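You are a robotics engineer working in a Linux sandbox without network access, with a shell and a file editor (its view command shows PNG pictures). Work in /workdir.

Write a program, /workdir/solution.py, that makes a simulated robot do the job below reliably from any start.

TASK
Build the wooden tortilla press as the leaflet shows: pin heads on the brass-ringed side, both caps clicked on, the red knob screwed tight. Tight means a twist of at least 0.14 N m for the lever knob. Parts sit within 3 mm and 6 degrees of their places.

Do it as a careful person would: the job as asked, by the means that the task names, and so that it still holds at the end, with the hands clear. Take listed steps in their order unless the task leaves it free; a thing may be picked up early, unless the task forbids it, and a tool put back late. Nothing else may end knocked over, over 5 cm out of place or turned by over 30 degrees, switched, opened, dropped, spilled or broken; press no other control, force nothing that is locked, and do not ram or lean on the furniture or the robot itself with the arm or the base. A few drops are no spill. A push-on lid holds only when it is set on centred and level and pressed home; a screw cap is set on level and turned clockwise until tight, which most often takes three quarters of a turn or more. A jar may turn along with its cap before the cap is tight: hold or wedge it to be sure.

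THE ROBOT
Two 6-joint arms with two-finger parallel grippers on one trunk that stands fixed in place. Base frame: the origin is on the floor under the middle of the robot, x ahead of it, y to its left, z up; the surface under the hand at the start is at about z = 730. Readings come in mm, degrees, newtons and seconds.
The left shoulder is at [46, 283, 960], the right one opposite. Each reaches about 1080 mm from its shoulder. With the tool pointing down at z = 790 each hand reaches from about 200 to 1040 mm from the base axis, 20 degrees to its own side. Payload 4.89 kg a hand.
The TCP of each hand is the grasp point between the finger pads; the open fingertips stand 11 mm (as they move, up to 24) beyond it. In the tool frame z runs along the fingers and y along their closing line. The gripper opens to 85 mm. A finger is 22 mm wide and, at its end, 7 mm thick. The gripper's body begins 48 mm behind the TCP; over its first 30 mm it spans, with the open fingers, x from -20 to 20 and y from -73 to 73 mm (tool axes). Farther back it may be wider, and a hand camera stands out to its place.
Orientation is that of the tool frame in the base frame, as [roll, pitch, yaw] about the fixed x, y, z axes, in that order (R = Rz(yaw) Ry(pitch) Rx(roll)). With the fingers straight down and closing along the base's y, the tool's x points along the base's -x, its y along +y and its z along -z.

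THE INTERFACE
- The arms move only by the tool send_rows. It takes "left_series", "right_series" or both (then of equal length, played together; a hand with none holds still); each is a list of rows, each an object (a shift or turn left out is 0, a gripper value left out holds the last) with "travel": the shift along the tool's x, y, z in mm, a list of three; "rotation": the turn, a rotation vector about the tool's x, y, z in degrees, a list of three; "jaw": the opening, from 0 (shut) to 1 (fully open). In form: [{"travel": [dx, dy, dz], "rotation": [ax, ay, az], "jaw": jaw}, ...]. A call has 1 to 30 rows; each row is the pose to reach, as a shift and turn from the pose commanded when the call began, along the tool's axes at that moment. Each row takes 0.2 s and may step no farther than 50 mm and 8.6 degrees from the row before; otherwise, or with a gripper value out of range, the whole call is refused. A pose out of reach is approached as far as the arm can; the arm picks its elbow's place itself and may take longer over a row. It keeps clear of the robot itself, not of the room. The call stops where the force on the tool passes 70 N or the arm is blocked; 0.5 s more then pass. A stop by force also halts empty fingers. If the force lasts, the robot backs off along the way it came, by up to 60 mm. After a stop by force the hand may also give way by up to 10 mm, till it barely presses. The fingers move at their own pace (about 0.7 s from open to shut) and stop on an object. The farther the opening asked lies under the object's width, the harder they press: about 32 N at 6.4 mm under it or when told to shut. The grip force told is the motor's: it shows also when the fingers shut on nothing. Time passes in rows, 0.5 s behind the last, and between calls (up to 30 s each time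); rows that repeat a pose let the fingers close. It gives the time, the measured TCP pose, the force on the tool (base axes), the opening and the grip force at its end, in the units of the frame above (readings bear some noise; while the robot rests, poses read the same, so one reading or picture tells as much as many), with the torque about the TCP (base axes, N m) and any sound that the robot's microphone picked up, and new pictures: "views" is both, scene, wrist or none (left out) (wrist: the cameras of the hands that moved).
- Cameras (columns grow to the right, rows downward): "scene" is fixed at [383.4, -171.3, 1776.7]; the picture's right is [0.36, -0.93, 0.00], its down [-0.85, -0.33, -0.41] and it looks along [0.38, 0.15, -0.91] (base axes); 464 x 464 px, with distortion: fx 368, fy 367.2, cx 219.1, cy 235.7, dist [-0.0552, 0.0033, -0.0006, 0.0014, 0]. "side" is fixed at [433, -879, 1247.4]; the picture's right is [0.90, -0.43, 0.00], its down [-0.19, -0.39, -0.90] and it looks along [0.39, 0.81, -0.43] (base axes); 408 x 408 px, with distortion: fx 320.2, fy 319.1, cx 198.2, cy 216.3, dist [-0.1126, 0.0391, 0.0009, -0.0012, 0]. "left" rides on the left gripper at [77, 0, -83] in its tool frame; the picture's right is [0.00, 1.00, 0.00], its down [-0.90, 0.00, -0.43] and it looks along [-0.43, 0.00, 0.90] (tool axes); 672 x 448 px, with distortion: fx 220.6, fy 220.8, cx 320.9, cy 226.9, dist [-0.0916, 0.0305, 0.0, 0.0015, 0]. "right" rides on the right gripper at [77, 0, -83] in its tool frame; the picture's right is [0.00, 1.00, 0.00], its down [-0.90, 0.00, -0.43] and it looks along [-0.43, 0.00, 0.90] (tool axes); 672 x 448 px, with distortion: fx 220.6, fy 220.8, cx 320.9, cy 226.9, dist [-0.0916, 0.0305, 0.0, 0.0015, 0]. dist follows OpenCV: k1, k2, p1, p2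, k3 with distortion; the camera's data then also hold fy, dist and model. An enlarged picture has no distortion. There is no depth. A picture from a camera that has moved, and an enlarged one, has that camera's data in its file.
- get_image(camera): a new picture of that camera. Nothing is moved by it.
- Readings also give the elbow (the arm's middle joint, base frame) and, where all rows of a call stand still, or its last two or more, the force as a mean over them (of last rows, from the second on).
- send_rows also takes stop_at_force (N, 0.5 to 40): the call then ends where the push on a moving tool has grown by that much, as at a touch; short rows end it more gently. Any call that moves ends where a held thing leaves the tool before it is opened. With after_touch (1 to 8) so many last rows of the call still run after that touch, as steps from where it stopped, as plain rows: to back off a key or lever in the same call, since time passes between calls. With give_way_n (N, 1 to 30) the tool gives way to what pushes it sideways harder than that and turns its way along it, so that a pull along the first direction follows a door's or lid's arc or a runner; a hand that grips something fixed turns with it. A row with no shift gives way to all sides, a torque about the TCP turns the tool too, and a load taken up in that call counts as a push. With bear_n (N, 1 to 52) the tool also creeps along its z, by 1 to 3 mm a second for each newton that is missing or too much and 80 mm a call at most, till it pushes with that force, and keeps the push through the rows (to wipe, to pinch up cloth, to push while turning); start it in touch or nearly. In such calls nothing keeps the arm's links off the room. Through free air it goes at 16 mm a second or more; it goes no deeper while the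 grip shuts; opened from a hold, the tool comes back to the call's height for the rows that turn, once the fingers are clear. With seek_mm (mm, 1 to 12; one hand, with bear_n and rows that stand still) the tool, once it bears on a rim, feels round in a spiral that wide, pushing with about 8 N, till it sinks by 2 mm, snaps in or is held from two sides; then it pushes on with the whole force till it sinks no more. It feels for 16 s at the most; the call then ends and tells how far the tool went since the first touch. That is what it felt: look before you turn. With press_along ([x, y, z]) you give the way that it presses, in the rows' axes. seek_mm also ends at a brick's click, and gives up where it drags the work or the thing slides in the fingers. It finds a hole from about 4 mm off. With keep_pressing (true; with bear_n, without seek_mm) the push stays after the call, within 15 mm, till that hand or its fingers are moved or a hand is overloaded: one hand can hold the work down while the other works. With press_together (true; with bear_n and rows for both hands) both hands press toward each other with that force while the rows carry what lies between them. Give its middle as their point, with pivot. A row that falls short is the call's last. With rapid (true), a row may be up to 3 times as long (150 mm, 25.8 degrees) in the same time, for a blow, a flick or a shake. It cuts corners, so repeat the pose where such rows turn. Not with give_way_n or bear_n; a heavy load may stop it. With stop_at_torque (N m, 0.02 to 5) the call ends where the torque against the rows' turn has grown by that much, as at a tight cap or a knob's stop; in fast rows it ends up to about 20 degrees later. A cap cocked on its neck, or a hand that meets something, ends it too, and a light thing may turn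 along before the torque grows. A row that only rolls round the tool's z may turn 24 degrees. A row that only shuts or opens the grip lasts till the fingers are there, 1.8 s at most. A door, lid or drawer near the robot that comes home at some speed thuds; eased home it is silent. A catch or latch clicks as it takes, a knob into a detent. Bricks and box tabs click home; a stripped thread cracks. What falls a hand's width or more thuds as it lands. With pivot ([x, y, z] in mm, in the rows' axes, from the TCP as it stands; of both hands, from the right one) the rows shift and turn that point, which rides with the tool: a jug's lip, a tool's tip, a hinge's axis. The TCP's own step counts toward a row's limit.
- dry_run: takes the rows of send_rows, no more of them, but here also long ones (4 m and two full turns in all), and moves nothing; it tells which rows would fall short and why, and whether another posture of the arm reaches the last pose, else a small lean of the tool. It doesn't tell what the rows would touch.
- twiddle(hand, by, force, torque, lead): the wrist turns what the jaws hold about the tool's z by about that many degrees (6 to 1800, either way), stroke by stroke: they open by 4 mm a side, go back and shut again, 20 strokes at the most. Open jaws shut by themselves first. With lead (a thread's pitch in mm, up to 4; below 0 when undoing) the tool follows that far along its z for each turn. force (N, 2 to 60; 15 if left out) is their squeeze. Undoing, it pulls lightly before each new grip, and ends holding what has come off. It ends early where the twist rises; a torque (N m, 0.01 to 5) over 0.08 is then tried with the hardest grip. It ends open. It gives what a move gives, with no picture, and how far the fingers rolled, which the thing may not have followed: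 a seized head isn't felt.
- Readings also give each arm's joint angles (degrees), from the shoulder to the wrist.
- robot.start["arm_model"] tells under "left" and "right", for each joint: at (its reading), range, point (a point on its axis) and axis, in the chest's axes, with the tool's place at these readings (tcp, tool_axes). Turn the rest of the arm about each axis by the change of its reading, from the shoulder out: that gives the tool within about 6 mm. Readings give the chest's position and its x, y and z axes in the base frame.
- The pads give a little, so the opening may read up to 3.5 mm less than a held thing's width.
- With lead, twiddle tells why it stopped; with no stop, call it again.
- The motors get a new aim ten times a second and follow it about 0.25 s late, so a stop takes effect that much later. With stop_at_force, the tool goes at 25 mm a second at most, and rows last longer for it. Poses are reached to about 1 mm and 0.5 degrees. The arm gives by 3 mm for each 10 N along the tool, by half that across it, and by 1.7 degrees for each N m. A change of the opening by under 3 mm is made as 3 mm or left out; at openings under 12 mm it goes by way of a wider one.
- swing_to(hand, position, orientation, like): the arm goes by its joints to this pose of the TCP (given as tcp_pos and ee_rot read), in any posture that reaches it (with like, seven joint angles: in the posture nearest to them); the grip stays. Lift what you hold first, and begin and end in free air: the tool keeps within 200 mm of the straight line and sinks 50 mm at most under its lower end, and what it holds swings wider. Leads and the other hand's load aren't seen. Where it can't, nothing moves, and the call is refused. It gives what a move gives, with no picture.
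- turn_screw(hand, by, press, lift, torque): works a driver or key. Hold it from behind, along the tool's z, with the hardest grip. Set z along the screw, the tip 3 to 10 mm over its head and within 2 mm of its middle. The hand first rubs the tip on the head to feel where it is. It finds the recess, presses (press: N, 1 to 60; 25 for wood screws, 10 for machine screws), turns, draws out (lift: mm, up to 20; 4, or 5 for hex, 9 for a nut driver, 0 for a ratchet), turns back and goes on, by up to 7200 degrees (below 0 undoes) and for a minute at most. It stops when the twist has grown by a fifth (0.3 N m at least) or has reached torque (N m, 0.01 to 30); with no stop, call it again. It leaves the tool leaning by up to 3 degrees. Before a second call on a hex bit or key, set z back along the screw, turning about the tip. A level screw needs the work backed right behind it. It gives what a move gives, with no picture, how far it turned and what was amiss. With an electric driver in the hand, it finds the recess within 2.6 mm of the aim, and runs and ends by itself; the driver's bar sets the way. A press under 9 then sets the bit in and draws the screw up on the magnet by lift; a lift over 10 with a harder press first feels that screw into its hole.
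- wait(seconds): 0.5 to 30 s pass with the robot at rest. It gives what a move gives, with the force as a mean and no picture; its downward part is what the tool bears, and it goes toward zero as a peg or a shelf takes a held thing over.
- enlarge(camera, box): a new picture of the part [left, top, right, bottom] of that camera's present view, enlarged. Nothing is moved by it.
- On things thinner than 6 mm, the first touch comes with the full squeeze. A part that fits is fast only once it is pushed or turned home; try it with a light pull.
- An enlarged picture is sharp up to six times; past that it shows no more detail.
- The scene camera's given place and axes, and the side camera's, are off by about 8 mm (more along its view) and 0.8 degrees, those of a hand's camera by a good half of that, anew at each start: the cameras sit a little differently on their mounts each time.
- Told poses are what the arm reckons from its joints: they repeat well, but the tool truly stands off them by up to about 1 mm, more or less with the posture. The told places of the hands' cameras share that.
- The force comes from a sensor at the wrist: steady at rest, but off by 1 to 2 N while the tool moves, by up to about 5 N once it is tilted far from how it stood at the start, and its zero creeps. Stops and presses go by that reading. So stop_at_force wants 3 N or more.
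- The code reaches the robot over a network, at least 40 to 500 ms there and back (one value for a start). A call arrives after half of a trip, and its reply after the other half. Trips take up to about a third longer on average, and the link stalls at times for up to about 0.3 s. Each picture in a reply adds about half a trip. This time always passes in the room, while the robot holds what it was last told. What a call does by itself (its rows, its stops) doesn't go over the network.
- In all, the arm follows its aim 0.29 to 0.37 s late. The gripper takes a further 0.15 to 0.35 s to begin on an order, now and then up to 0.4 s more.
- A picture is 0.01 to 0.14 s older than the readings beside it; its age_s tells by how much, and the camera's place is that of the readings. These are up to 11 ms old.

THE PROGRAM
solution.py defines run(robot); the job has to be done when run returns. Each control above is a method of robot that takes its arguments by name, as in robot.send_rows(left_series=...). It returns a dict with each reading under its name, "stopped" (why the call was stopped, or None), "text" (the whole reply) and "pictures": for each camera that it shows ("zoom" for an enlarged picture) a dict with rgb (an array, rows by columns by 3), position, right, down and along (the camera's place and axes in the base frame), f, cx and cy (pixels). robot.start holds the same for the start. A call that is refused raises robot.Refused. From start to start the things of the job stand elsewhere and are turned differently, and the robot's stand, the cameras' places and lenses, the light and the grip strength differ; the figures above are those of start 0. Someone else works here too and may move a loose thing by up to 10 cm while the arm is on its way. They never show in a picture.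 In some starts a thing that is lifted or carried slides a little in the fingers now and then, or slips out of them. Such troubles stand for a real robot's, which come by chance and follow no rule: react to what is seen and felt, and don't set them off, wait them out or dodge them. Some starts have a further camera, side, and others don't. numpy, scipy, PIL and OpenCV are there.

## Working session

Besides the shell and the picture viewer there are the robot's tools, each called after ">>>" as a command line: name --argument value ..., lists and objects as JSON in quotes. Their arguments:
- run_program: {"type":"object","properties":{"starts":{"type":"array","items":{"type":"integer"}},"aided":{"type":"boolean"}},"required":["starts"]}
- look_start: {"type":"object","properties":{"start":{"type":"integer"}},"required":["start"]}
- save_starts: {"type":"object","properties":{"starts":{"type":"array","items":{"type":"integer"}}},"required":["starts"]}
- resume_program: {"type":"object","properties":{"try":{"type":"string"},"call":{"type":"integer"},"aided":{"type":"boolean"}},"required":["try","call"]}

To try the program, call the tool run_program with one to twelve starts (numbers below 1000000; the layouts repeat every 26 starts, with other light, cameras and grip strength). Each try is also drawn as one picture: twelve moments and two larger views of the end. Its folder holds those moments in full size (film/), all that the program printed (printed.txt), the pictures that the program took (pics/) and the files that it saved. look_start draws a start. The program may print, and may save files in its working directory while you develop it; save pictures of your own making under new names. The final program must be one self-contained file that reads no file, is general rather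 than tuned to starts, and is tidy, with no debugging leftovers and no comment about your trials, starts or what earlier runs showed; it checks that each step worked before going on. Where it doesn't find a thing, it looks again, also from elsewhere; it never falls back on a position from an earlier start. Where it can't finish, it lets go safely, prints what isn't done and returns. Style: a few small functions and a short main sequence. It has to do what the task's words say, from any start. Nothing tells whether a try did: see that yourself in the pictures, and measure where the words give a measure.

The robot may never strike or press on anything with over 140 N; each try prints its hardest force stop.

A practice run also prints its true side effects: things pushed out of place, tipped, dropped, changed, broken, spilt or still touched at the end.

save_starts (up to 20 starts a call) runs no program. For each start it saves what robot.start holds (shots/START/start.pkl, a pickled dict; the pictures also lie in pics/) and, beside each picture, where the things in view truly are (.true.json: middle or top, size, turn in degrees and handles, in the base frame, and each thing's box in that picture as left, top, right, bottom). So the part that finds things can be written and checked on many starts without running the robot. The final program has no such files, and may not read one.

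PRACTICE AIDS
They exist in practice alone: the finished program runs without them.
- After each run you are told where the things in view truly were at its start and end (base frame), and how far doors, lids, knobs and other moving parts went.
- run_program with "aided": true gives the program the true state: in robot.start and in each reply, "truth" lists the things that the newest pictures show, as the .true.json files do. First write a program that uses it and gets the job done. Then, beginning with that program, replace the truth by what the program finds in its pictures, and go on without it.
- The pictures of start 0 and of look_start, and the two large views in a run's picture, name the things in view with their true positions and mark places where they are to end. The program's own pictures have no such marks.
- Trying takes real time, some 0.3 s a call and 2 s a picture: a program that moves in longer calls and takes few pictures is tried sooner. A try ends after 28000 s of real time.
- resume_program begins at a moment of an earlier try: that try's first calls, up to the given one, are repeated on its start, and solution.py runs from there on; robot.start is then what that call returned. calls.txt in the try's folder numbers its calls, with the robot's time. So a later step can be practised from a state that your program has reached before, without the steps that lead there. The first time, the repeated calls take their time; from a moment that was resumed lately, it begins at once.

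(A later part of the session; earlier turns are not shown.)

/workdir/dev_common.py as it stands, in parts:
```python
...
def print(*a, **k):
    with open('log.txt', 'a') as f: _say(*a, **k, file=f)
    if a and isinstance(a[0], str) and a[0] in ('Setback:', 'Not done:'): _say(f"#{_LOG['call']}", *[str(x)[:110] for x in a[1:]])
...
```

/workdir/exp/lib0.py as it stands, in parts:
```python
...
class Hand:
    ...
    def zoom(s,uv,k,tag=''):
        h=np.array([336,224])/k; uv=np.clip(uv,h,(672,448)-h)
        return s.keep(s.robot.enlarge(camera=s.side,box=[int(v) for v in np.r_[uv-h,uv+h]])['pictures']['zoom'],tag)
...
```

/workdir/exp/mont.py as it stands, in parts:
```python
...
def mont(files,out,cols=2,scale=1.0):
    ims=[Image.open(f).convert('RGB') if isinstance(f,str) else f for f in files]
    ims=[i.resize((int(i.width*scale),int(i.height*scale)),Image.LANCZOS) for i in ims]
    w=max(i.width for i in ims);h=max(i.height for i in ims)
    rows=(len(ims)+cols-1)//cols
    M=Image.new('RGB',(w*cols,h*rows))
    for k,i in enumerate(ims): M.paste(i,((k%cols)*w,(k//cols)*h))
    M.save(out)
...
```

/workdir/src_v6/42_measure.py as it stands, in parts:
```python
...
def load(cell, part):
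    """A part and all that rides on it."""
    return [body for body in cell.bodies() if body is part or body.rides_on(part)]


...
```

```bash
cd /workdir; cat > exp/chk.py <<'E'
import numpy as np,sys
# start: base x y yaw | lid x y z yaw | block x y z yaw | lever x y z yaw | pin x y z | pin x y z | knob x y z | cap x y z | cap x y z
for l in open(sys.argv[1]):
    s,r=l.split(':'); P=[np.array(p.split(),float) for p in r.split('|')]; b=P[0]; a=np.radians(b[2]); R=np.array([[np.cos(a),np.sin(a)],[-np.sin(a),np.cos(a)]])
    loc=lambda p:np.r_[R@(p[:2]-b[:2]),p[2]]
    want=[[(0,19,787.3)],[(0,0,813)],[(0,15.9,839)],[(-2.7,105,792),(-2.7,-105,832)]]; want+=[want[3],[(0,132,862)],[(40.5,105,792),(40.5,-105,832)]]; want+=[want[-1]]
    d=[min(np.linalg.norm(loc(p)-w) for w in W) for p,W in zip(P[1:],want)]
    y=[abs((p[3]-b[2]+m/2)%m-m/2) for p,m in zip(P[1:4],(360,180,360))]
    print(s,'mm',np.round(d,1),'deg',y and np.array(y))
E
cat > v/ends.txt <<'E'
101: 730 -102 -106|749 -107 787 -106|730 -101 813 -106|746 -107 839 -106|630 -71 832|832 -129 792|857 -139 862|618 -112 832|820 -170 792
102: 734 -200 -79|752 -196 787 -79|733 -200 813 -79|750 -197 839 -79|836 -177 792|631 -218 832|864 -175 862|844 -220 792|639 -260 832
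103: 732 -93 -109|750 -99 787 -109|731 -93 813 71|747 -99 839 -109|832 -124 792|633 -57 832|857 -136 862|620 -98 833|818 -164 792
125: 525 -452 -94|544 -454 787 -94|525 -452 813 -94|541 -454 839 -94|421 -442 832|630 -457 792|657 -463 862|418 -485 832|627 -500 792
119: 723 -91 -93|742 -92 787 -93|723 -90 813 87|740 -93 839 -93|619 -84 832|828 -94 792|855 -100 862|826 -137 792|617 -127 832
120: 744 -109 -125|760 -120 787 -126|744 -108 813 -126|756 -119 839 -126|831 -168 792|660 -46 832|851 -187 862|806 -203 792|635 -81 832
208: 713 -16 -118|729 -25 787 -118|712 -16 813 62|727 -24 839 -118|621 35 832|807 -63 792|829 -78 862|787 -101 792|601 -3 832
209: 743 -69 -129|758 -82 787 -130|743 -69 813 51|754 -80 839 -130|825 -134 792|664 0 832|844 -153 862|798 -168 792|636 -33 833
210: 831 -80 94|812 -81 787 94|831 -80 813 93|814 -81 839 94|935 -75 832|726 -89 792|698 -88 862|723 -46 792|932 -32 833
211: 728 -178 -86|747 -177 787 -86|728 -179 813 94|745 -176 839 -85|624 -184 832|833 -168 792|860 -166 862|836 -212 792|627 -227 832
212: 826 -50 79|808 -46 787 79|827 -50 813 -101|811 -46 839 79|723 -32 792|929 -72 832|697 -24 862|731 10 792|937 -30 832
213: 725 -142 -84|743 -140 787 -85|724 -141 813 95|741 -140 839 -84|620 -149 832|829 -129 792|856 -128 862|833 -172 792|624 -192 832
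214: 820 -169 96|801 -171 787 97|821 -168 813 96|804 -170 839 97|716 -182 792|924 -159 832|688 -183 862|711 -140 792|919 -116 833
215: 718 -138 -79|736 -135 787 -79|718 -138 813 -78|734 -135 839 -79|820 -115 792|614 -157 832|847 -112 862|828 -158 792|623 -199 832
E
python exp/chk.py v/ends.txt; for s in 210 214 215; do ls runs/039_start$s/pics | wc -l; done; grep -n "twiddle" runs/039_start*/calls.txt | cut -d: -f1 | uniq -c
```

```text
101 mm [0.8 1.  0.9 0.6 0.7 0.6 0.1 0.3] deg [0. 0. 0.]
102 mm [0.8 1.  0.4 0.6 0.8 0.5 0.8 0.4] deg [0. 0. 0.]
103 mm [0.4 1.  0.8 0.7 1.  0.2 1.4 1.5] deg [0. 0. 0.]
125 mm [0.7 0.  0.9 0.6 0.4 1.8 0.6 0.3] deg [0. 0. 0.]
119 mm [0.3 1.  1.6 1.4 0.2 2.1 0.3 1.4] deg [0. 0. 0.]
120 mm [0.5 1.  1.4 1.1 0.7 2.6 1.  1. ] deg [1. 1. 1.]
208 mm [0.8 1.  0.5 0.9 0.1 0.5 0.3 0.6] deg [0. 0. 0.]
209 mm [1.1 0.  1.7 1.7 1.2 1.8 1.8 1.7] deg [1. 0. 1.]
210 mm [0.4 0.  1.1 1.  1.1 1.8 1.  1.4] deg [0. 1. 0.]
211 mm [0.4 1.  1.4 1.7 0.4 2.8 1.  1.6] deg [0. 0. 1.]
212 mm [0.8 1.  1.1 0.8 0.8 1.  0.4 0.3] deg [0. 0. 0.]
213 mm [0.9 1.4 0.4 1.3 0.7 0.3 1.  1.5] deg [1. 1. 0.]
214 mm [0.3 1.4 0.7 0.7 1.9 0.8 0.5 2.3] deg [1. 0. 1.]
215 mm [1.  0.  0.4 0.6 1.7 1.  0.8 1.3] deg [0. 1. 0.]
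192
152
140
      3 runs/039_start208/calls.txt
      3 runs/039_start209/calls.txt
      3 runs/039_start210/calls.txt
      3 runs/039_start211/calls.txt
      3 runs/039_start212/calls.txt
      3 runs/039_start213/calls.txt
      3 runs/039_start214/calls.txt
      3 runs/039_start215/calls.txt
```

View /workdir/runs/039_start214/film.png

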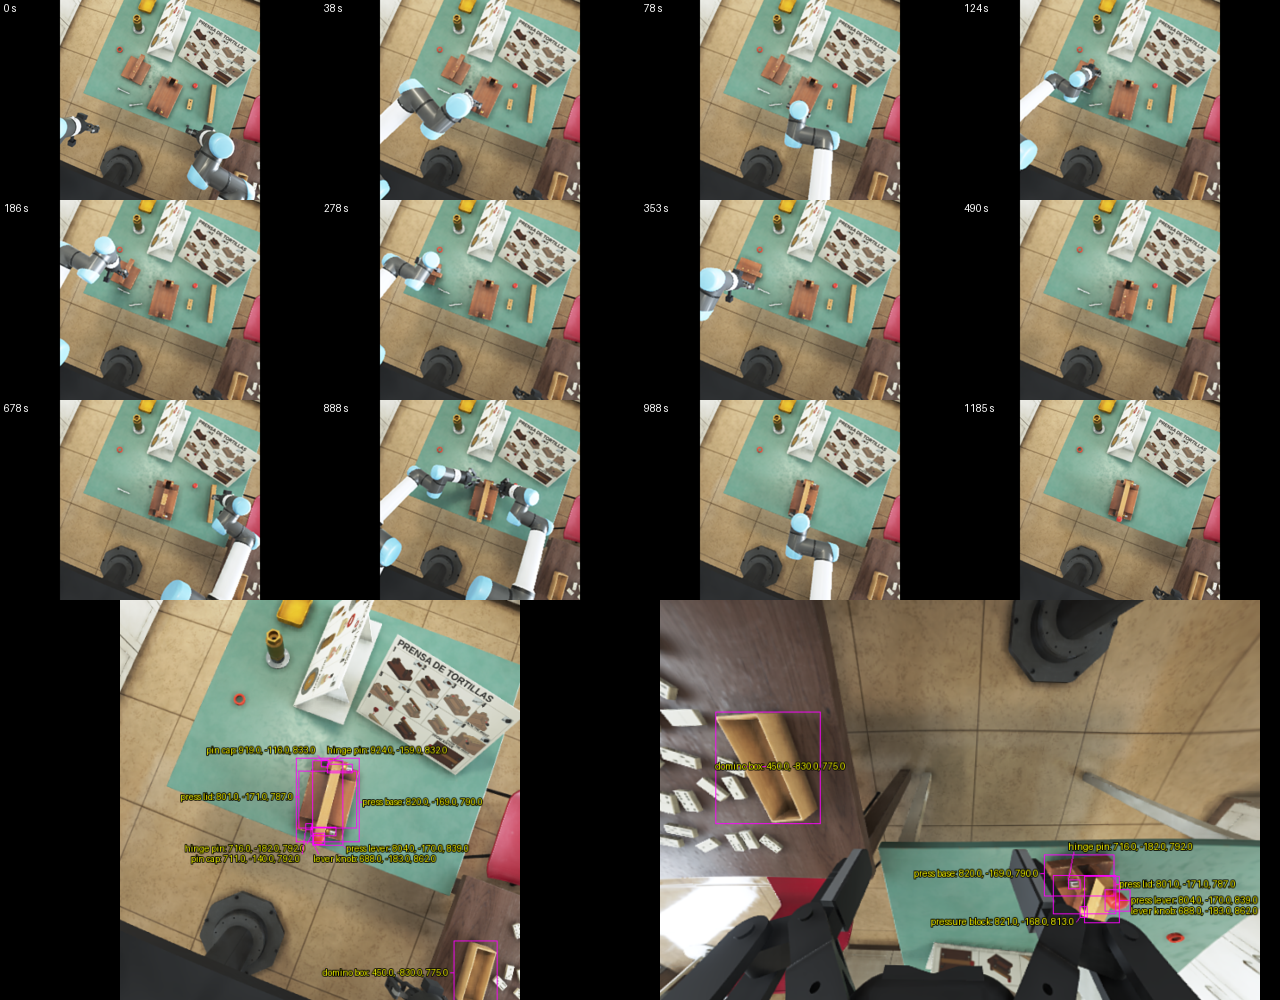

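```bash
cd /workdir; cat mont.py; ls runs/039_start214/pics | grep png | head -50 | tr '\n' ' '; echo; awk '{printf "%s:%s:%s ",$1,$2,substr($4,1,4)}' runs/039_start214/calls.txt | cut -c1-3000
```

```text
import sys
from PIL import Image
def mont(files,out,cols=2,scale=1.0):
    ims=[Image.open(f).convert('RGB') if isinstance(f,str) else f for f in files]
    ims=[i.resize((int(i.width*scale),int(i.height*scale)),Image.LANCZOS) for i in ims]
    w=max(i.width for i in ims);h=max(i.height for i in ims)
    rows=(len(ims)+cols-1)//cols
    M=Image.new('RGB',(w*cols,h*rows))
    for k,i in enumerate(ims): M.paste(i,((k%cols)*w,(k//cols)*h))
    M.save(out)
if __name__=='__main__':
    mont(sys.argv[4:],sys.argv[1],int(sys.argv[2]),float(sys.argv[3]))
000_left.png 000_right.png 000_scene.png 000_side.png 001_scene.png 002_left.png 003_right.png 009_zoom.png 013_zoom.png 018_zoom.png 021_zoom.png 026_zoom.png 030_zoom.png 037_zoom.png 041_zoom.png 045_zoom.png 057_zoom.png 064_zoom.png 077_zoom.png 080_zoom.png 087_zoom.png 090_zoom.png 097_zoom.png 100_zoom.png 105_zoom.png 111_zoom.png 116_zoom.png 131_zoom.png 138_zoom.png 141_zoom.png 161_zoom.png 164_zoom.png 170_zoom.png 173_zoom.png 177_zoom.png 182_zoom.png 196_zoom.png 202_zoom.png 206_zoom.png 219_zoom.png 222_zoom.png 230_zoom.png 240_zoom.png 246_zoom.png 257_zoom.png 260_zoom.png 273_zoom.png 277_zoom.png 283_zoom.png 286_zoom.png 
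1:0.1:get_ 2:0.3:get_ 3:0.6:get_ 4:2.2:wait 5:6.6:send 6:8.8:send 7:9.9:wait 8:10.1:enla 9:12.3:send 10:13.4:wait 11:13.6:enla 12:16.9:send 13:19.3:send 14:20.4:wait 15:20.6:enla 16:22.6:send 17:23.8:wait 18:23.9:enla 19:30.2:send 20:33.5:send 21:34.6:wait 22:34.7:enla 23:38.3:send 24:39.4:wait 25:39.5:enla 26:46.5:send 27:48.9:send 28:53.7:send 29:54.8:wait 30:55.0:enla 31:57.9:send 32:59.1:wait 33:59.2:enla 34:78.3:send 35:79.4:wait 36:79.6:enla 37:80.7:send 38:85.7:send 39:87.5:send 40:89.5:send 41:91.4:send 42:93.2:send 43:95.5:send 44:96.6:wait 45:96.7:enla 46:106.3:send 47:114.1:send 48:116.8:send 49:117.9:wait 50:118.0:enla 51:119.2:send 52:124.3:send 53:126.3:send 54:128.1:send 55:134.9:send 56:137.1:send 57:138.5:send 58:144.6:send 59:145.7:wait 60:145.8:enla 61:149.4:send 62:150.5:wait 63:150.6:enla 64:157.6:send 65:160.0:send 66:164.8:send 67:166.0:wait 68:166.1:enla 69:169.0:send 70:170.2:wait 71:170.3:enla 72:176.4:send 73:183.3:send 74:185.1:send 75:186.2:wait 76:186.3:enla 77:190.4:send 78:191.5:wait 79:191.7:enla 80:198.6:send 81:200.2:send 82:201.3:wait 83:201.5:enla 84:211.6:send 85:214.8:send 86:221.2:send 87:222.4:wait 88:222.5:enla 89:232.2:send 90:239.2:send 91:240.4:wait 92:240.5:enla 93:241.6:send 94:246.8:send 95:248.8:send 96:253.6:send 97:257.4:send 98:259.2:send 99:261.0:send 100:267.9:send 101:274.7:send 102:277.9:send 103:279.0:wait 104:279.1:enla 105:280.2:send 106:285.2:send 107:287.2:send 108:293.3:send 109:294.4:wait 110:294.5:enla 111:295.7:send 112:296.9:wait 113:297.0:enla 114:298.2:send 115:299.2:send 116:305.9:send 117:312.7:send 118:315.9:send 119:319.5:send 120:320.9:send 121:326.5:send 122:330.2:send 123:332.1:send 124:333.9:send 125:335.6:send 126:342.5:send 127:346.7:send 128:352.7:send 129:353.9:wait 130:354.0:enla 131:357.6:send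 132:358.7:wait 133:358.8:enla 134:365.8:send 135:368.2:send 136:373.1:send 137:374.2:wait 138:374.3:enla 139:377.2:send 140:378.4:wait 141:378.5:enla 142:391.7:send 143:392.8:wait 144:393.0:enla 145:400.8:send 146:407.8:send 147:412.0:send 148:413.2:wait 149:413.3:enla 150:414.4:send 151:419.6:send 152:421.4:send 153:428.2:send 154:430.4:send 155:434.2:send 156:437.3:send 157:439.1:send 158:440.1:send 159:441.9:send 160:443.1:wait 161:443.2:enla 162:444.3:send 163:449.5:send 164:451.7:send 165:457.3:send 166:458.4:wait 167:458.5:enla 168:459.7:send 169:460.8:wait 170:461.0:enla 171:462.1:send 172:463.1:send 173:469.9:send 174:476.7:send 175:480.1:send 176:481.9:send 177:483.6:send 178:490.5:send 179:494.3:send 180:500.7:send 181:501.8:wait 182:502.0:enla 183:507.7:send 184:508.8:wait 185:508.9:enla 186:510.1:send 187:513.5:send 188:515.5:send 189:522.7:send 190:527.9:send 191:529.0:wait 192:529.2:enla 193:530.4:send 194:531.4:send 195:538.2:send 196:540.7:send 197:542.5:send 198:543.7:send 199:550.3:send 200:551.5:wait 201:551.6:enla 202:558.6:send 203:565.5:send 204:572.3:send 205:574.5:send 206:575.6:wait 207:575.8:enla 208:576.9:send 209:579.7:send 210:581.7:send 211:589.0:
```

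```bash
cd /workdir; d=runs/039_start214/pics; python mont.py v/m.png 3 0.6 $d/045_zoom.png $d/057_zoom.png $d/087_zoom.png $d/090_zoom.png $d/097_zoom.png $d/100_zoom.png $d/105_zoom.png $d/111_zoom.png $d/116_zoom.png $d/131_zoom.png $d/138_zoom.png $d/141_zoom.png; ls $d | grep png | wc -l; python - <<'E'
import json,glob
for f in sorted(glob.glob('/workdir/runs/039_start214/pics/*zoom.json'))[8:26]:
    j=json.load(open(f)); print(f[-13:-10],[round(x) for x in j['position']],round(j['f']),{k:v for k,v in j.items() if 'time' in k or 'call' in k})
E
```

```text
76
045 [656, -154, 991] 322 {}
057 [697, -171, 1065] 343 {}
064 [835, 98, 918] 321 {}
077 [673, 150, 1119] 398 {}
080 [674, -91, 1117] 398 {}
087 [674, -310, 1118] 391 {}
090 [674, -541, 1118] 391 {}
097 [783, 140, 1035] 391 {}
100 [826, 232, 1035] 358 {}
105 [824, 47, 1034] 383 {}
111 [698, -171, 1066] 343 {}
116 [797, 155, 944] 360 {}
131 [869, 160, 918] 339 {}
138 [700, -185, 946] 246 {}
141 [697, -183, 947] 259 {}
161 [674, 149, 1120] 398 {}
164 [674, -90, 1118] 398 {}
170 [673, -310, 1119] 391 {}
```

View /workdir/v/m.png

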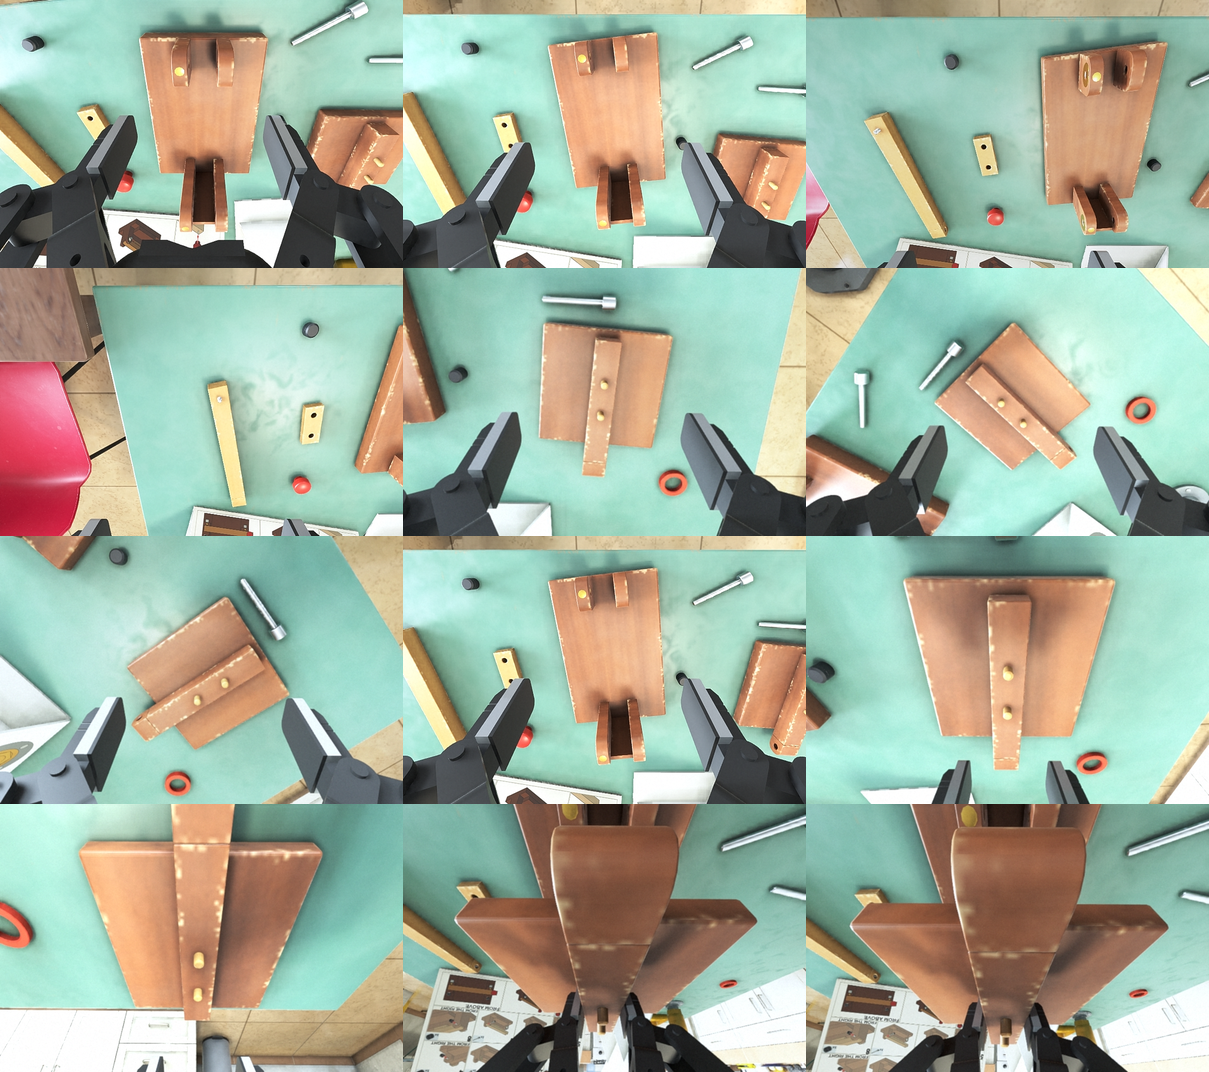

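>>> run_program --starts '[216,217,218,219,220,221,222,225,226,227,228,230]'

```text
start 216: the program ran to its end; ended at 889 s after 294 calls; force stops 0; side effects: none; picture: runs/040_start216/film.png
truly, at the start (base frame, mm): press base middle [814.0, -79.0, 790.0], turned -85.0 degrees; press lid middle [879.0, 158.0, 759.0], turned 25.0 degrees; pressure block middle [820.0, -231.0, 737.0], turned 65.0 degrees; press lever middle [765.0, -436.0, 749.0], turned 145.0 degrees; hinge pin middle [666.0, 164.0, 737.0], turned -16.0 degrees; hinge pin middle [736.0, 210.0, 737.0], turned 13.0 degrees; lever knob middle [907.0, -241.0, 745.0], turned -90.0 degrees; pin cap middle [961.0, -245.0, 738.0], turned -15.0 degrees; pin cap middle [648.0, -260.0, 738.0], turned -120.0 degrees
truly, at the end (base frame, mm): press base middle [714.0, -51.0, 790.0], turned -109.0 degrees; press lid middle [733.0, -57.0, 787.0], turned -109.0 degrees; pressure block middle [714.0, -50.0, 813.0], turned 71.0 degrees; press lever middle [729.0, -56.0, 839.0], turned -109.0 degrees; hinge pin middle [814.0, -83.0, 792.0], turned -19.0 degrees; hinge pin middle [616.0, -13.0, 833.0], turned -21.0 degrees; lever knob middle [838.0, -94.0, 862.0], turned 48.0 degrees; pin cap middle [601.0, -54.0, 833.0], turned 160.0 degrees; pin cap middle [800.0, -124.0, 792.0], turned 161.0 degrees; domino box middle [400.0, -730.0, 775.0], turned 4.0 degrees; domino middle [397.0, -835.0, 754.0], turned -116.0 degrees; domino middle [441.0, -853.0, 754.0], turned -174.0 degrees; domino middle [583.0, -833.0, 754.0], turned -143.0 degrees
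Setback: the lever slipped out of the fingers

start 217: the program ran to its end; ended at 962 s after 350 calls; force stops 0; side effects: none; picture: runs/040_start217/film.png
truly, at the start (base frame, mm): press base middle [850.0, -132.0, 790.0], turned -88.0 degrees; press lid middle [906.0, 129.0, 759.0], turned 73.0 degrees; pressure block middle [679.0, -299.0, 737.0], turned -65.0 degrees; press lever middle [794.0, -428.0, 749.0], turned 68.0 degrees; hinge pin middle [681.0, 146.0, 737.0], turned 8.0 degrees; hinge pin middle [749.0, 94.0, 737.0], turned 16.0 degrees; lever knob middle [764.0, -279.0, 745.0], turned -38.0 degrees; pin cap middle [677.0, -148.0, 738.0], turned -163.0 degrees; pin cap middle [795.0, -526.0, 738.0], turned -149.0 degrees
truly, at the end (base frame, mm): press base middle [715.0, -164.0, 790.0], turned -75.0 degrees; press lid middle [733.0, -159.0, 787.0], turned -75.0 degrees; pressure block middle [714.0, -163.0, 813.0], turned 104.0 degrees; press lever middle [731.0, -160.0, 839.0], turned -75.0 degrees; hinge pin middle [613.0, -189.0, 832.0], turned 15.0 degrees; hinge pin middle [816.0, -134.0, 792.0], turned 15.0 degrees; lever knob middle [843.0, -130.0, 862.0], turned 45.0 degrees; pin cap middle [624.0, -230.0, 832.0], turned 15.0 degrees; pin cap middle [827.0, -176.0, 792.0], turned 15.0 degrees; domino box middle [400.0, -780.0, 775.0], turned 4.0 degrees

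start 218: the program ran to its end; ended at 1022 s after 391 calls; force stops 0; side effects: none; picture: runs/040_start218/film.png
truly, at the start (base frame, mm): press base middle [796.0, -166.0, 790.0], turned -98.0 degrees; press lid middle [889.0, 171.0, 759.0], turned 1.0 degrees; pressure block middle [880.0, -311.0, 737.0], turned 88.0 degrees; press lever middle [793.0, -447.0, 749.0], turned -89.0 degrees; hinge pin middle [684.0, 43.0, 737.0], turned 21.0 degrees; hinge pin middle [737.0, 174.0, 737.0], turned 42.0 degrees; lever knob middle [801.0, -553.0, 745.0], turned 175.0 degrees; pin cap middle [736.0, -14.0, 738.0], turned 27.0 degrees; pin cap middle [793.0, -322.0, 738.0], turned -42.0 degrees; domino box middle [400.0, -780.0, 775.0], turned 4.0 degrees
truly, at the end (base frame, mm): press base middle [716.0, -198.0, 790.0], turned -74.0 degrees; press lid middle [734.0, -192.0, 787.0], turned -74.0 degrees; pressure block middle [715.0, -197.0, 813.0], turned 106.0 degrees; press lever middle [730.0, -193.0, 839.0], turned -74.0 degrees; hinge pin middle [614.0, -224.0, 832.0], turned 16.0 degrees; hinge pin middle [816.0, -166.0, 792.0], turned 16.0 degrees; lever knob middle [842.0, -161.0, 862.0], turned 31.0 degrees; pin cap middle [828.0, -207.0, 792.0], turned 16.0 degrees; pin cap middle [626.0, -266.0, 832.0], turned -164.0 degrees; domino box middle [400.0, -780.0, 775.0], turned 4.0 degrees
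Setback: the knob slipped out of the fingers
Setback: the knob slipped out of the fingers
Setback: the knob slipped out of the fingers

start 219: the program ran to its end; ended at 930 s after 301 calls; force stops 0; side effects: none; picture: runs/040_start219/film.png
truly, at the start (base frame, mm): press base middle [863.0, -56.0, 790.0], turned -83.0 degrees; press lid middle [923.0, 189.0, 759.0], turned -87.0 degrees; pressure block middle [887.0, -236.0, 737.0], turned -102.0 degrees; press lever middle [769.0, -354.0, 749.0], turned 11.0 degrees; hinge pin middle [647.0, 99.0, 737.0], turned 15.0 degrees; hinge pin middle [696.0, 207.0, 737.0], turned 41.0 degrees; lever knob middle [666.0, -9.0, 745.0], turned 64.0 degrees; pin cap middle [660.0, -167.0, 738.0], turned -164.0 degrees; pin cap middle [973.0, -405.0, 738.0], turned 118.0 degrees
truly, at the end (base frame, mm): press base middle [721.0, -90.0, 790.0], turned -106.0 degrees; press lid middle [739.0, -96.0, 787.0], turned -106.0 degrees; pressure block middle [720.0, -90.0, 813.0], turned -107.0 degrees; press lever middle [735.0, -94.0, 839.0], turned -106.0 degrees; hinge pin middle [822.0, -116.0, 792.0], turned -16.0 degrees; hinge pin middle [620.0, -58.0, 833.0], turned -17.0 degrees; lever knob middle [847.0, -126.0, 862.0], turned 128.0 degrees; pin cap middle [810.0, -158.0, 792.0], turned 164.0 degrees; pin cap middle [608.0, -100.0, 833.0], turned -16.0 degrees; domino box middle [400.0, -730.0, 775.0], turned 4.0 degrees; domino middle [397.0, -835.0, 754.0], turned -116.0 degrees; domino middle [441.0, -853.0, 754.0], turned -174.0 degrees; domino middle [583.0, -833.0, 754.0], turned -143.0 degrees

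start 220: the program ran to its end; ended at 1257 s after 448 calls; force stops 0; side effects: none; picture: runs/040_start220/film.png
truly, at the start (base frame, mm): press base middle [862.0, -127.0, 790.0], turned 105.0 degrees; press lid middle [899.0, 135.0, 759.0], turned -89.0 degrees; pressure block middle [719.0, -306.0, 737.0], turned -147.0 degrees; press lever middle [857.0, -472.0, 749.0], turned -50.0 degrees; hinge pin middle [663.0, 85.0, 737.0], turned 37.0 degrees; hinge pin middle [726.0, 95.0, 737.0], turned 3.0 degrees; lever knob middle [673.0, -400.0, 745.0], turned -129.0 degrees; pin cap middle [866.0, -333.0, 738.0], turned -80.0 degrees; pin cap middle [819.0, -346.0, 738.0], turned 86.0 degrees
truly, at the end (base frame, mm): press base middle [785.0, -98.0, 790.0], turned 93.0 degrees; press lid middle [766.0, -99.0, 787.0], turned 93.0 degrees; pressure block middle [785.0, -98.0, 813.0], turned -87.0 degrees; press lever middle [768.0, -99.0, 839.0], turned 93.0 degrees; hinge pin middle [889.0, -95.0, 832.0], turned -178.0 degrees; hinge pin middle [680.0, -105.0, 792.0], turned -177.0 degrees; lever knob middle [652.0, -106.0, 862.0], turned 53.0 degrees; pin cap middle [678.0, -62.0, 792.0], turned -177.0 degrees; pin cap middle [887.0, -52.0, 833.0], turned 3.0 degrees; domino box middle [400.0, -780.0, 775.0], turned 4.0 degrees
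Setback: the lever slipped out of the fingers
Setback: the lever was missed by the fingers
Setback: the lever was missed by the fingers

start 221: the program ran to its end; ended at 1093 s after 354 calls; force stops 0; side effects: none; picture: runs/040_start221/film.png
truly, at the start (base frame, mm): press base middle [874.0, -210.0, 790.0], turned 68.0 degrees; press lid middle [943.0, 130.0, 759.0], turned 82.0 degrees; pressure block middle [780.0, -20.0, 737.0], turned 29.0 degrees; press lever middle [896.0, -529.0, 749.0], turned -102.0 degrees; hinge pin middle [715.0, 160.0, 737.0], turned -3.0 degrees; hinge pin middle [790.0, 108.0, 737.0], turned 17.0 degrees; lever knob middle [686.0, -95.0, 745.0], turned -52.0 degrees; pin cap middle [1000.0, -363.0, 738.0], turned 145.0 degrees; pin cap middle [814.0, -404.0, 738.0], turned 133.0 degrees
truly, at the end (base frame, mm): press base middle [814.0, -208.0, 790.0], turned 104.0 degrees; press lid middle [796.0, -212.0, 787.0], turned 104.0 degrees; pressure block middle [814.0, -208.0, 813.0], turned -77.0 degrees; press lever middle [798.0, -211.0, 839.0], turned 104.0 degrees; hinge pin middle [713.0, -235.0, 792.0], turned -166.0 degrees; hinge pin middle [917.0, -185.0, 832.0], turned -166.0 degrees; lever knob middle [685.0, -238.0, 862.0], turned 148.0 degrees; pin cap middle [906.0, -143.0, 832.0], turned -166.0 degrees; pin cap middle [702.0, -193.0, 792.0], turned -166.0 degrees; domino box middle [450.0, -780.0, 775.0], turned 4.0 degrees

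start 222: the program ran to its end; ended at 945 s after 351 calls; force stops 0; side effects: none; picture: runs/040_start222/film.png
truly, at the start (base frame, mm): press base middle [870.0, -151.0, 790.0], turned -111.0 degrees; press lid middle [947.0, 132.0, 759.0], turned 88.0 degrees; pressure block middle [865.0, -515.0, 737.0], turned -19.0 degrees; press lever middle [961.0, -422.0, 749.0], turned -4.0 degrees; hinge pin middle [707.0, 32.0, 737.0], turned -6.0 degrees; hinge pin middle [800.0, 46.0, 737.0], turned 7.0 degrees; lever knob middle [838.0, -425.0, 745.0], turned -69.0 degrees; pin cap middle [816.0, -326.0, 738.0], turned -172.0 degrees; pin cap middle [781.0, -363.0, 738.0], turned -73.0 degrees; domino box middle [450.0, -830.0, 775.0], turned 4.0 degrees
truly, at the end (base frame, mm): press base middle [753.0, -214.0, 790.0], turned -63.0 degrees; press lid middle [770.0, -204.0, 787.0], turned -63.0 degrees; pressure block middle [753.0, -214.0, 813.0], turned -63.0 degrees; press lever middle [768.0, -206.0, 839.0], turned -62.0 degrees; hinge pin middle [845.0, -164.0, 792.0], turned 27.0 degrees; hinge pin middle [659.0, -259.0, 832.0], turned 27.0 degrees; lever knob middle [871.0, -152.0, 862.0], turned 96.0 degrees; pin cap middle [865.0, -202.0, 792.0], turned 27.0 degrees; pin cap middle [679.0, -298.0, 833.0], turned -153.0 degrees; domino box middle [450.0, -830.0, 775.0], turned 4.0 degrees
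Setback: the lever slipped out of the fingers

start 225: the program ran to its end; ended at 980 s after 331 calls; force stops 0; side effects: none; picture: runs/040_start225/film.png
truly, at the start (base frame, mm): press base middle [822.0, -116.0, 790.0], turned 85.0 degrees; press lid middle [946.0, 169.0, 759.0], turned 21.0 degrees; pressure block middle [940.0, -508.0, 737.0], turned 40.0 degrees; press lever middle [815.0, -378.0, 749.0], turned -87.0 degrees; hinge pin middle [730.0, 121.0, 737.0], turned 4.0 degrees; hinge pin middle [775.0, 238.0, 737.0], turned 9.0 degrees; lever knob middle [772.0, -260.0, 745.0], turned -66.0 degrees; pin cap middle [907.0, -315.0, 738.0], turned -70.0 degrees; pin cap middle [1033.0, -223.0, 738.0], turned -38.0 degrees; domino box middle [450.0, -730.0, 775.0], turned 4.0 degrees
truly, at the end (base frame, mm): press base middle [822.0, -114.0, 790.0], turned 85.0 degrees; press lid middle [803.0, -112.0, 787.0], turned 85.0 degrees; pressure block middle [822.0, -114.0, 813.0], turned 84.0 degrees; press lever middle [806.0, -113.0, 839.0], turned 85.0 degrees; hinge pin middle [926.0, -126.0, 832.0], turned 175.0 degrees; hinge pin middle [717.0, -107.0, 792.0], turned 175.0 degrees; lever knob middle [690.0, -103.0, 862.0], turned 57.0 degrees; pin cap middle [721.0, -64.0, 792.0], turned 175.0 degrees; pin cap middle [930.0, -83.0, 832.0], turned -5.0 degrees; domino box middle [450.0, -730.0, 775.0], turned 4.0 degrees; domino middle [447.0, -835.0, 754.0], turned -116.0 degrees; domino middle [491.0, -853.0, 754.0], turned -174.0 degrees

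start 226: the program ran to its end; ended at 940 s after 310 calls; force stops 0; side effects: none; picture: runs/040_start226/film.png
truly, at the start (base frame, mm): press base middle [889.0, -94.0, 790.0], turned -92.0 degrees; press lid middle [884.0, 203.0, 759.0], turned -99.0 degrees; pressure block middle [897.0, -246.0, 737.0], turned 21.0 degrees; press lever middle [818.0, -413.0, 749.0], turned 85.0 degrees; hinge pin middle [672.0, 97.0, 737.0], turned 34.0 degrees; hinge pin middle [736.0, 189.0, 737.0], turned 19.0 degrees; lever knob middle [754.0, -245.0, 745.0], turned 177.0 degrees; pin cap middle [897.0, 38.0, 738.0], turned -138.0 degrees; pin cap middle [964.0, -251.0, 738.0], turned -115.0 degrees; domino box middle [400.0, -730.0, 775.0], turned 4.0 degrees
truly, at the end (base frame, mm): press base middle [730.0, -131.0, 790.0], turned -80.0 degrees; press lid middle [749.0, -127.0, 787.0], turned -80.0 degrees; pressure block middle [730.0, -130.0, 813.0], turned 100.0 degrees; press lever middle [746.0, -128.0, 839.0], turned -79.0 degrees; hinge pin middle [626.0, -147.0, 832.0], turned 10.0 degrees; hinge pin middle [833.0, -109.0, 792.0], turned 10.0 degrees; lever knob middle [860.0, -106.0, 862.0], turned -108.0 degrees; pin cap middle [841.0, -152.0, 792.0], turned 11.0 degrees; pin cap middle [634.0, -190.0, 833.0], turned -170.0 degrees; domino box middle [400.0, -730.0, 775.0], turned 4.0 degrees; domino middle [397.0, -835.0, 754.0], turned -116.0 degrees; domino middle [441.0, -853.0, 754.0], turned -174.0 degrees; domino middle [583.0, -833.0, 754.0], turned -143.0 degrees

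start 227: the program ran to its end; ended at 1077 s after 379 calls; force stops 0; side effects: none; picture: runs/040_start227/film.png
truly, at the start (base frame, mm): press base middle [880.0, -81.0, 790.0], turned -96.0 degrees; press lid middle [911.0, 156.0, 759.0], turned -11.0 degrees; pressure block middle [758.0, -356.0, 737.0], turned 145.0 degrees; press lever middle [928.0, -518.0, 749.0], turned -55.0 degrees; hinge pin middle [728.0, 177.0, 737.0], turned 6.0 degrees; hinge pin middle [783.0, 121.0, 737.0], turned 11.0 degrees; lever knob middle [788.0, -218.0, 745.0], turned -112.0 degrees; pin cap middle [959.0, -279.0, 738.0], turned 111.0 degrees; pin cap middle [852.0, -221.0, 738.0], turned -85.0 degrees
truly, at the end (base frame, mm): press base middle [762.0, -113.0, 790.0], turned -119.0 degrees; press lid middle [779.0, -122.0, 787.0], turned -119.0 degrees; pressure block middle [762.0, -112.0, 813.0], turned 61.0 degrees; press lever middle [775.0, -121.0, 839.0], turned -119.0 degrees; hinge pin middle [671.0, -59.0, 832.0], turned -31.0 degrees; hinge pin middle [855.0, -162.0, 792.0], turned -29.0 degrees; lever knob middle [877.0, -177.0, 862.0], turned -2.0 degrees; pin cap middle [650.0, -97.0, 833.0], turned -29.0 degrees; pin cap middle [834.0, -200.0, 792.0], turned -29.0 degrees; domino box middle [450.0, -780.0, 775.0], turned 4.0 degrees
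Setback: the knob slipped out of the fingers
Setback: the lever cap slipped out of the fingers

start 228: the program ran to its end; ended at 1136 s after 360 calls; force stops 0; side effects: none; picture: runs/040_start228/film.png
truly, at the start (base frame, mm): press base middle [861.0, -2.0, 790.0], turned 82.0 degrees; press lid middle [868.0, 271.0, 759.0], turned -2.0 degrees; pressure block middle [768.0, -239.0, 737.0], turned 60.0 degrees; press lever middle [829.0, -425.0, 749.0], turned -114.0 degrees; hinge pin middle [697.0, 123.0, 737.0], turned 15.0 degrees; hinge pin middle [752.0, 221.0, 737.0], turned 11.0 degrees; lever knob middle [669.0, -161.0, 745.0], turned 121.0 degrees; pin cap middle [808.0, -301.0, 738.0], turned -101.0 degrees; pin cap middle [833.0, -219.0, 738.0], turned 178.0 degrees
truly, at the end (base frame, mm): press base middle [840.0, -31.0, 790.0], turned 94.0 degrees; press lid middle [821.0, -32.0, 787.0], turned 94.0 degrees; pressure block middle [840.0, -31.0, 813.0], turned 94.0 degrees; press lever middle [823.0, -32.0, 839.0], turned 95.0 degrees; hinge pin middle [736.0, -41.0, 792.0], turned -176.0 degrees; hinge pin middle [944.0, -25.0, 832.0], turned 120.0 degrees; lever knob middle [708.0, -42.0, 862.0], turned -51.0 degrees; pin cap middle [941.0, 18.0, 833.0], turned 4.0 degrees; pin cap middle [732.0, 2.0, 792.0], turned 4.0 degrees; domino box middle [400.0, -730.0, 775.0], turned 4.0 degrees; domino middle [397.0, -835.0, 754.0], turned -116.0 degrees; domino middle [441.0, -853.0, 754.0], turned -174.0 degrees; domino middle [583.0, -833.0, 754.0], turned -143.0 degrees

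start 230: the program ran to its end; ended at 1161 s after 423 calls; force stops 0; side effects: none; picture: runs/040_start230/film.png
truly, at the start (base frame, mm): press base middle [835.0, -116.0, 790.0], turned -81.0 degrees; press lid middle [902.0, 176.0, 759.0], turned 36.0 degrees; pressure block middle [724.0, -274.0, 737.0], turned 23.0 degrees; press lever middle [859.0, -435.0, 749.0], turned -74.0 degrees; hinge pin middle [671.0, 184.0, 737.0], turned 44.0 degrees; hinge pin middle [732.0, 219.0, 737.0], turned 13.0 degrees; lever knob middle [842.0, -263.0, 745.0], turned 36.0 degrees; pin cap middle [973.0, -279.0, 738.0], turned 70.0 degrees; pin cap middle [686.0, -383.0, 738.0], turned -55.0 degrees; domino box middle [400.0, -730.0, 775.0], turned 4.0 degrees
truly, at the end (base frame, mm): press base middle [727.0, -118.0, 790.0], turned -92.0 degrees; press lid middle [746.0, -119.0, 787.0], turned -91.0 degrees; pressure block middle [727.0, -118.0, 813.0], turned 89.0 degrees; press lever middle [743.0, -119.0, 839.0], turned -91.0 degrees; hinge pin middle [622.0, -113.0, 832.0], turned -2.0 degrees; hinge pin middle [832.0, -119.0, 792.0], turned -2.0 degrees; lever knob middle [859.0, -122.0, 862.0], turned 155.0 degrees; pin cap middle [621.0, -156.0, 832.0], turned -2.0 degrees; pin cap middle [831.0, -162.0, 792.0], turned -2.0 degrees; domino box middle [400.0, -730.0, 775.0], turned 4.0 degrees; domino middle [397.0, -835.0, 754.0], turned -116.0 degrees; domino middle [441.0, -853.0, 754.0], turned -174.0 degrees; domino middle [583.0, -833.0, 754.0], turned -143.0 degrees
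Setback: the lever pin does not go in
Setback: the lever cap is not where it was
```

```bash
cd /workdir; cat > v/ends2.txt <<'E'
216: 714 -51 -109|733 -57 787 -109|714 -50 813 71|729 -56 839 -109|814 -83 792|616 -13 833|838 -94 862|601 -54 833|800 -124 792
217: 715 -164 -75|733 -159 787 -75|714 -163 813 104|731 -160 839 -75|613 -189 832|816 -134 792|843 -130 862|624 -230 832|827 -176 792
218: 716 -198 -74|734 -192 787 -74|715 -197 813 106|730 -193 839 -74|614 -224 832|816 -166 792|842 -161 862|828 -207 792|626 -266 832
219: 721 -90 -106|739 -96 787 -106|720 -90 813 -107|735 -94 839 -106|822 -116 792|620 -58 833|847 -126 862|810 -158 792|608 -100 833
220: 785 -98 93|766 -99 787 93|785 -98 813 -87|768 -99 839 93|889 -95 832|680 -105 792|652 -106 862|678 -62 792|887 -52 833
221: 814 -208 104|796 -212 787 104|814 -208 813 -77|798 -211 839 104|713 -235 792|917 -185 832|685 -238 862|906 -143 832|702 -193 792
222: 753 -214 -63|770 -204 787 -63|753 -214 813 -63|768 -206 839 -62|845 -164 792|659 -259 832|871 -152 862|865 -202 792|679 -298 833
225: 822 -114 85|803 -112 787 85|822 -114 813 84|806 -113 839 85|926 -126 832|717 -107 792|690 -103 862|721 -64 792|930 -83 832
226: 730 -131 -80|749 -127 787 -80|730 -130 813 100|746 -128 839 -79|626 -147 832|833 -109 792|860 -106 862|841 -152 792|634 -190 833
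227: 762 -113 -119|779 -122 787 -119|762 -112 813 61|775 -121 839 -119|671 -59 832|855 -162 792|877 -177 862|650 -97 833|834 -200 792
228: 840 -31 94|821 -32 787 94|840 -31 813 94|823 -32 839 95|736 -41 792|944 -25 832|708 -42 862|941 18 833|732 2 792
230: 727 -118 -92|746 -119 787 -91|727 -118 813 89|743 -119 839 -91|622 -113 832|832 -119 792|859 -122 862|621 -156 832|831 -162 792
E
python exp/chk.py v/ends2.txt
cat > exp/sheet.py <<'E'
import sys,glob,json,re
from PIL import Image,ImageDraw
sys.path.insert(0,'/workdir'); from mont import mont
run,a,b=sys.argv[1],int(sys.argv[2]),int(sys.argv[3]); cols=int(sys.argv[4]) if len(sys.argv)>4 else 5
calls=[l.split() for l in open(f'runs/{run}/calls.txt') if 'enlarge' in l]
fs=sorted(glob.glob(f'runs/{run}/pics/*zoom.png')); ims=[]
for f,c in zip(fs,calls):
    j=json.load(open(f[:-4]+'.json'))
    if a<=int(c[0])<=b and j['position'][2]<1100:
        im=Image.open(f).convert('RGB').resize((300,200)); ImageDraw.Draw(im).text((3,3),f"#{c[0]} {f[-12:-9]}",fill=(255,0,0)); ims.append(im)
print(len(ims),'surveys at',[c[0] for f,c in zip(fs,calls) if json.load(open(f[:-4]+'.json'))['position'][2]>1100][4::4])
if ims: mont(ims[:30],'v/m.png',cols)
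E
for s in 218 220 230; do python exp/sheet.py 040_start$s 0 0; done; python exp/sheet.py 040_start230 190 310
```

```text
216 mm [1.1 1.  0.2 0.4 1.7 0.8 1.6 0.5] deg [0. 0. 0.]
217 mm [0.5 1.4 0.7 0.4 0.4 0.5 0.3 0.1] deg [0. 1. 0.]
218 mm [0.9 1.4 1.4 0.5 0.5 1.1 1.  0.3] deg [0. 0. 0.]
219 mm [0.9 1.  1.3 0.8 1.4 1.  0.8 1.3] deg [0. 1. 0.]
220 mm [0.3 0.  1.1 1.  1.2 1.6 1.1 1.2] deg [0. 0. 0.]
221 mm [0.8 0.  1.  1.  0.5 2.1 0.3 1.2] deg [0. 1. 0.]
222 mm [1.4 0.  1.1 0.3 0.8 2.1 0.4 1.6] deg [0. 0. 1.]
225 mm [0.5 0.  0.4 0.4 0.6 0.7 0.5 0.2] deg [0. 1. 0.]
226 mm [0.8 1.  0.4 0.4 1.1 2.1 0.9 1.4] deg [0. 0. 1.]
227 mm [0.5 1.  1.  0.9 0.5 0.4 1.2 0.7] deg [0. 0. 0.]
228 mm [0.4 0.  1.1 0.6 1.7 1.8 1.9 0.4] deg [0. 0. 1.]
230 mm [0.5 0.  0.5 1.4 0.  0.6 1.2 0.5] deg [1. 1. 1.]
0 surveys at ['22', '237', '274', '311']
0 surveys at ['22', '202', '241', '277']
0 surveys at ['22', '260', '316']
18 surveys at ['22', '260', '316']
```

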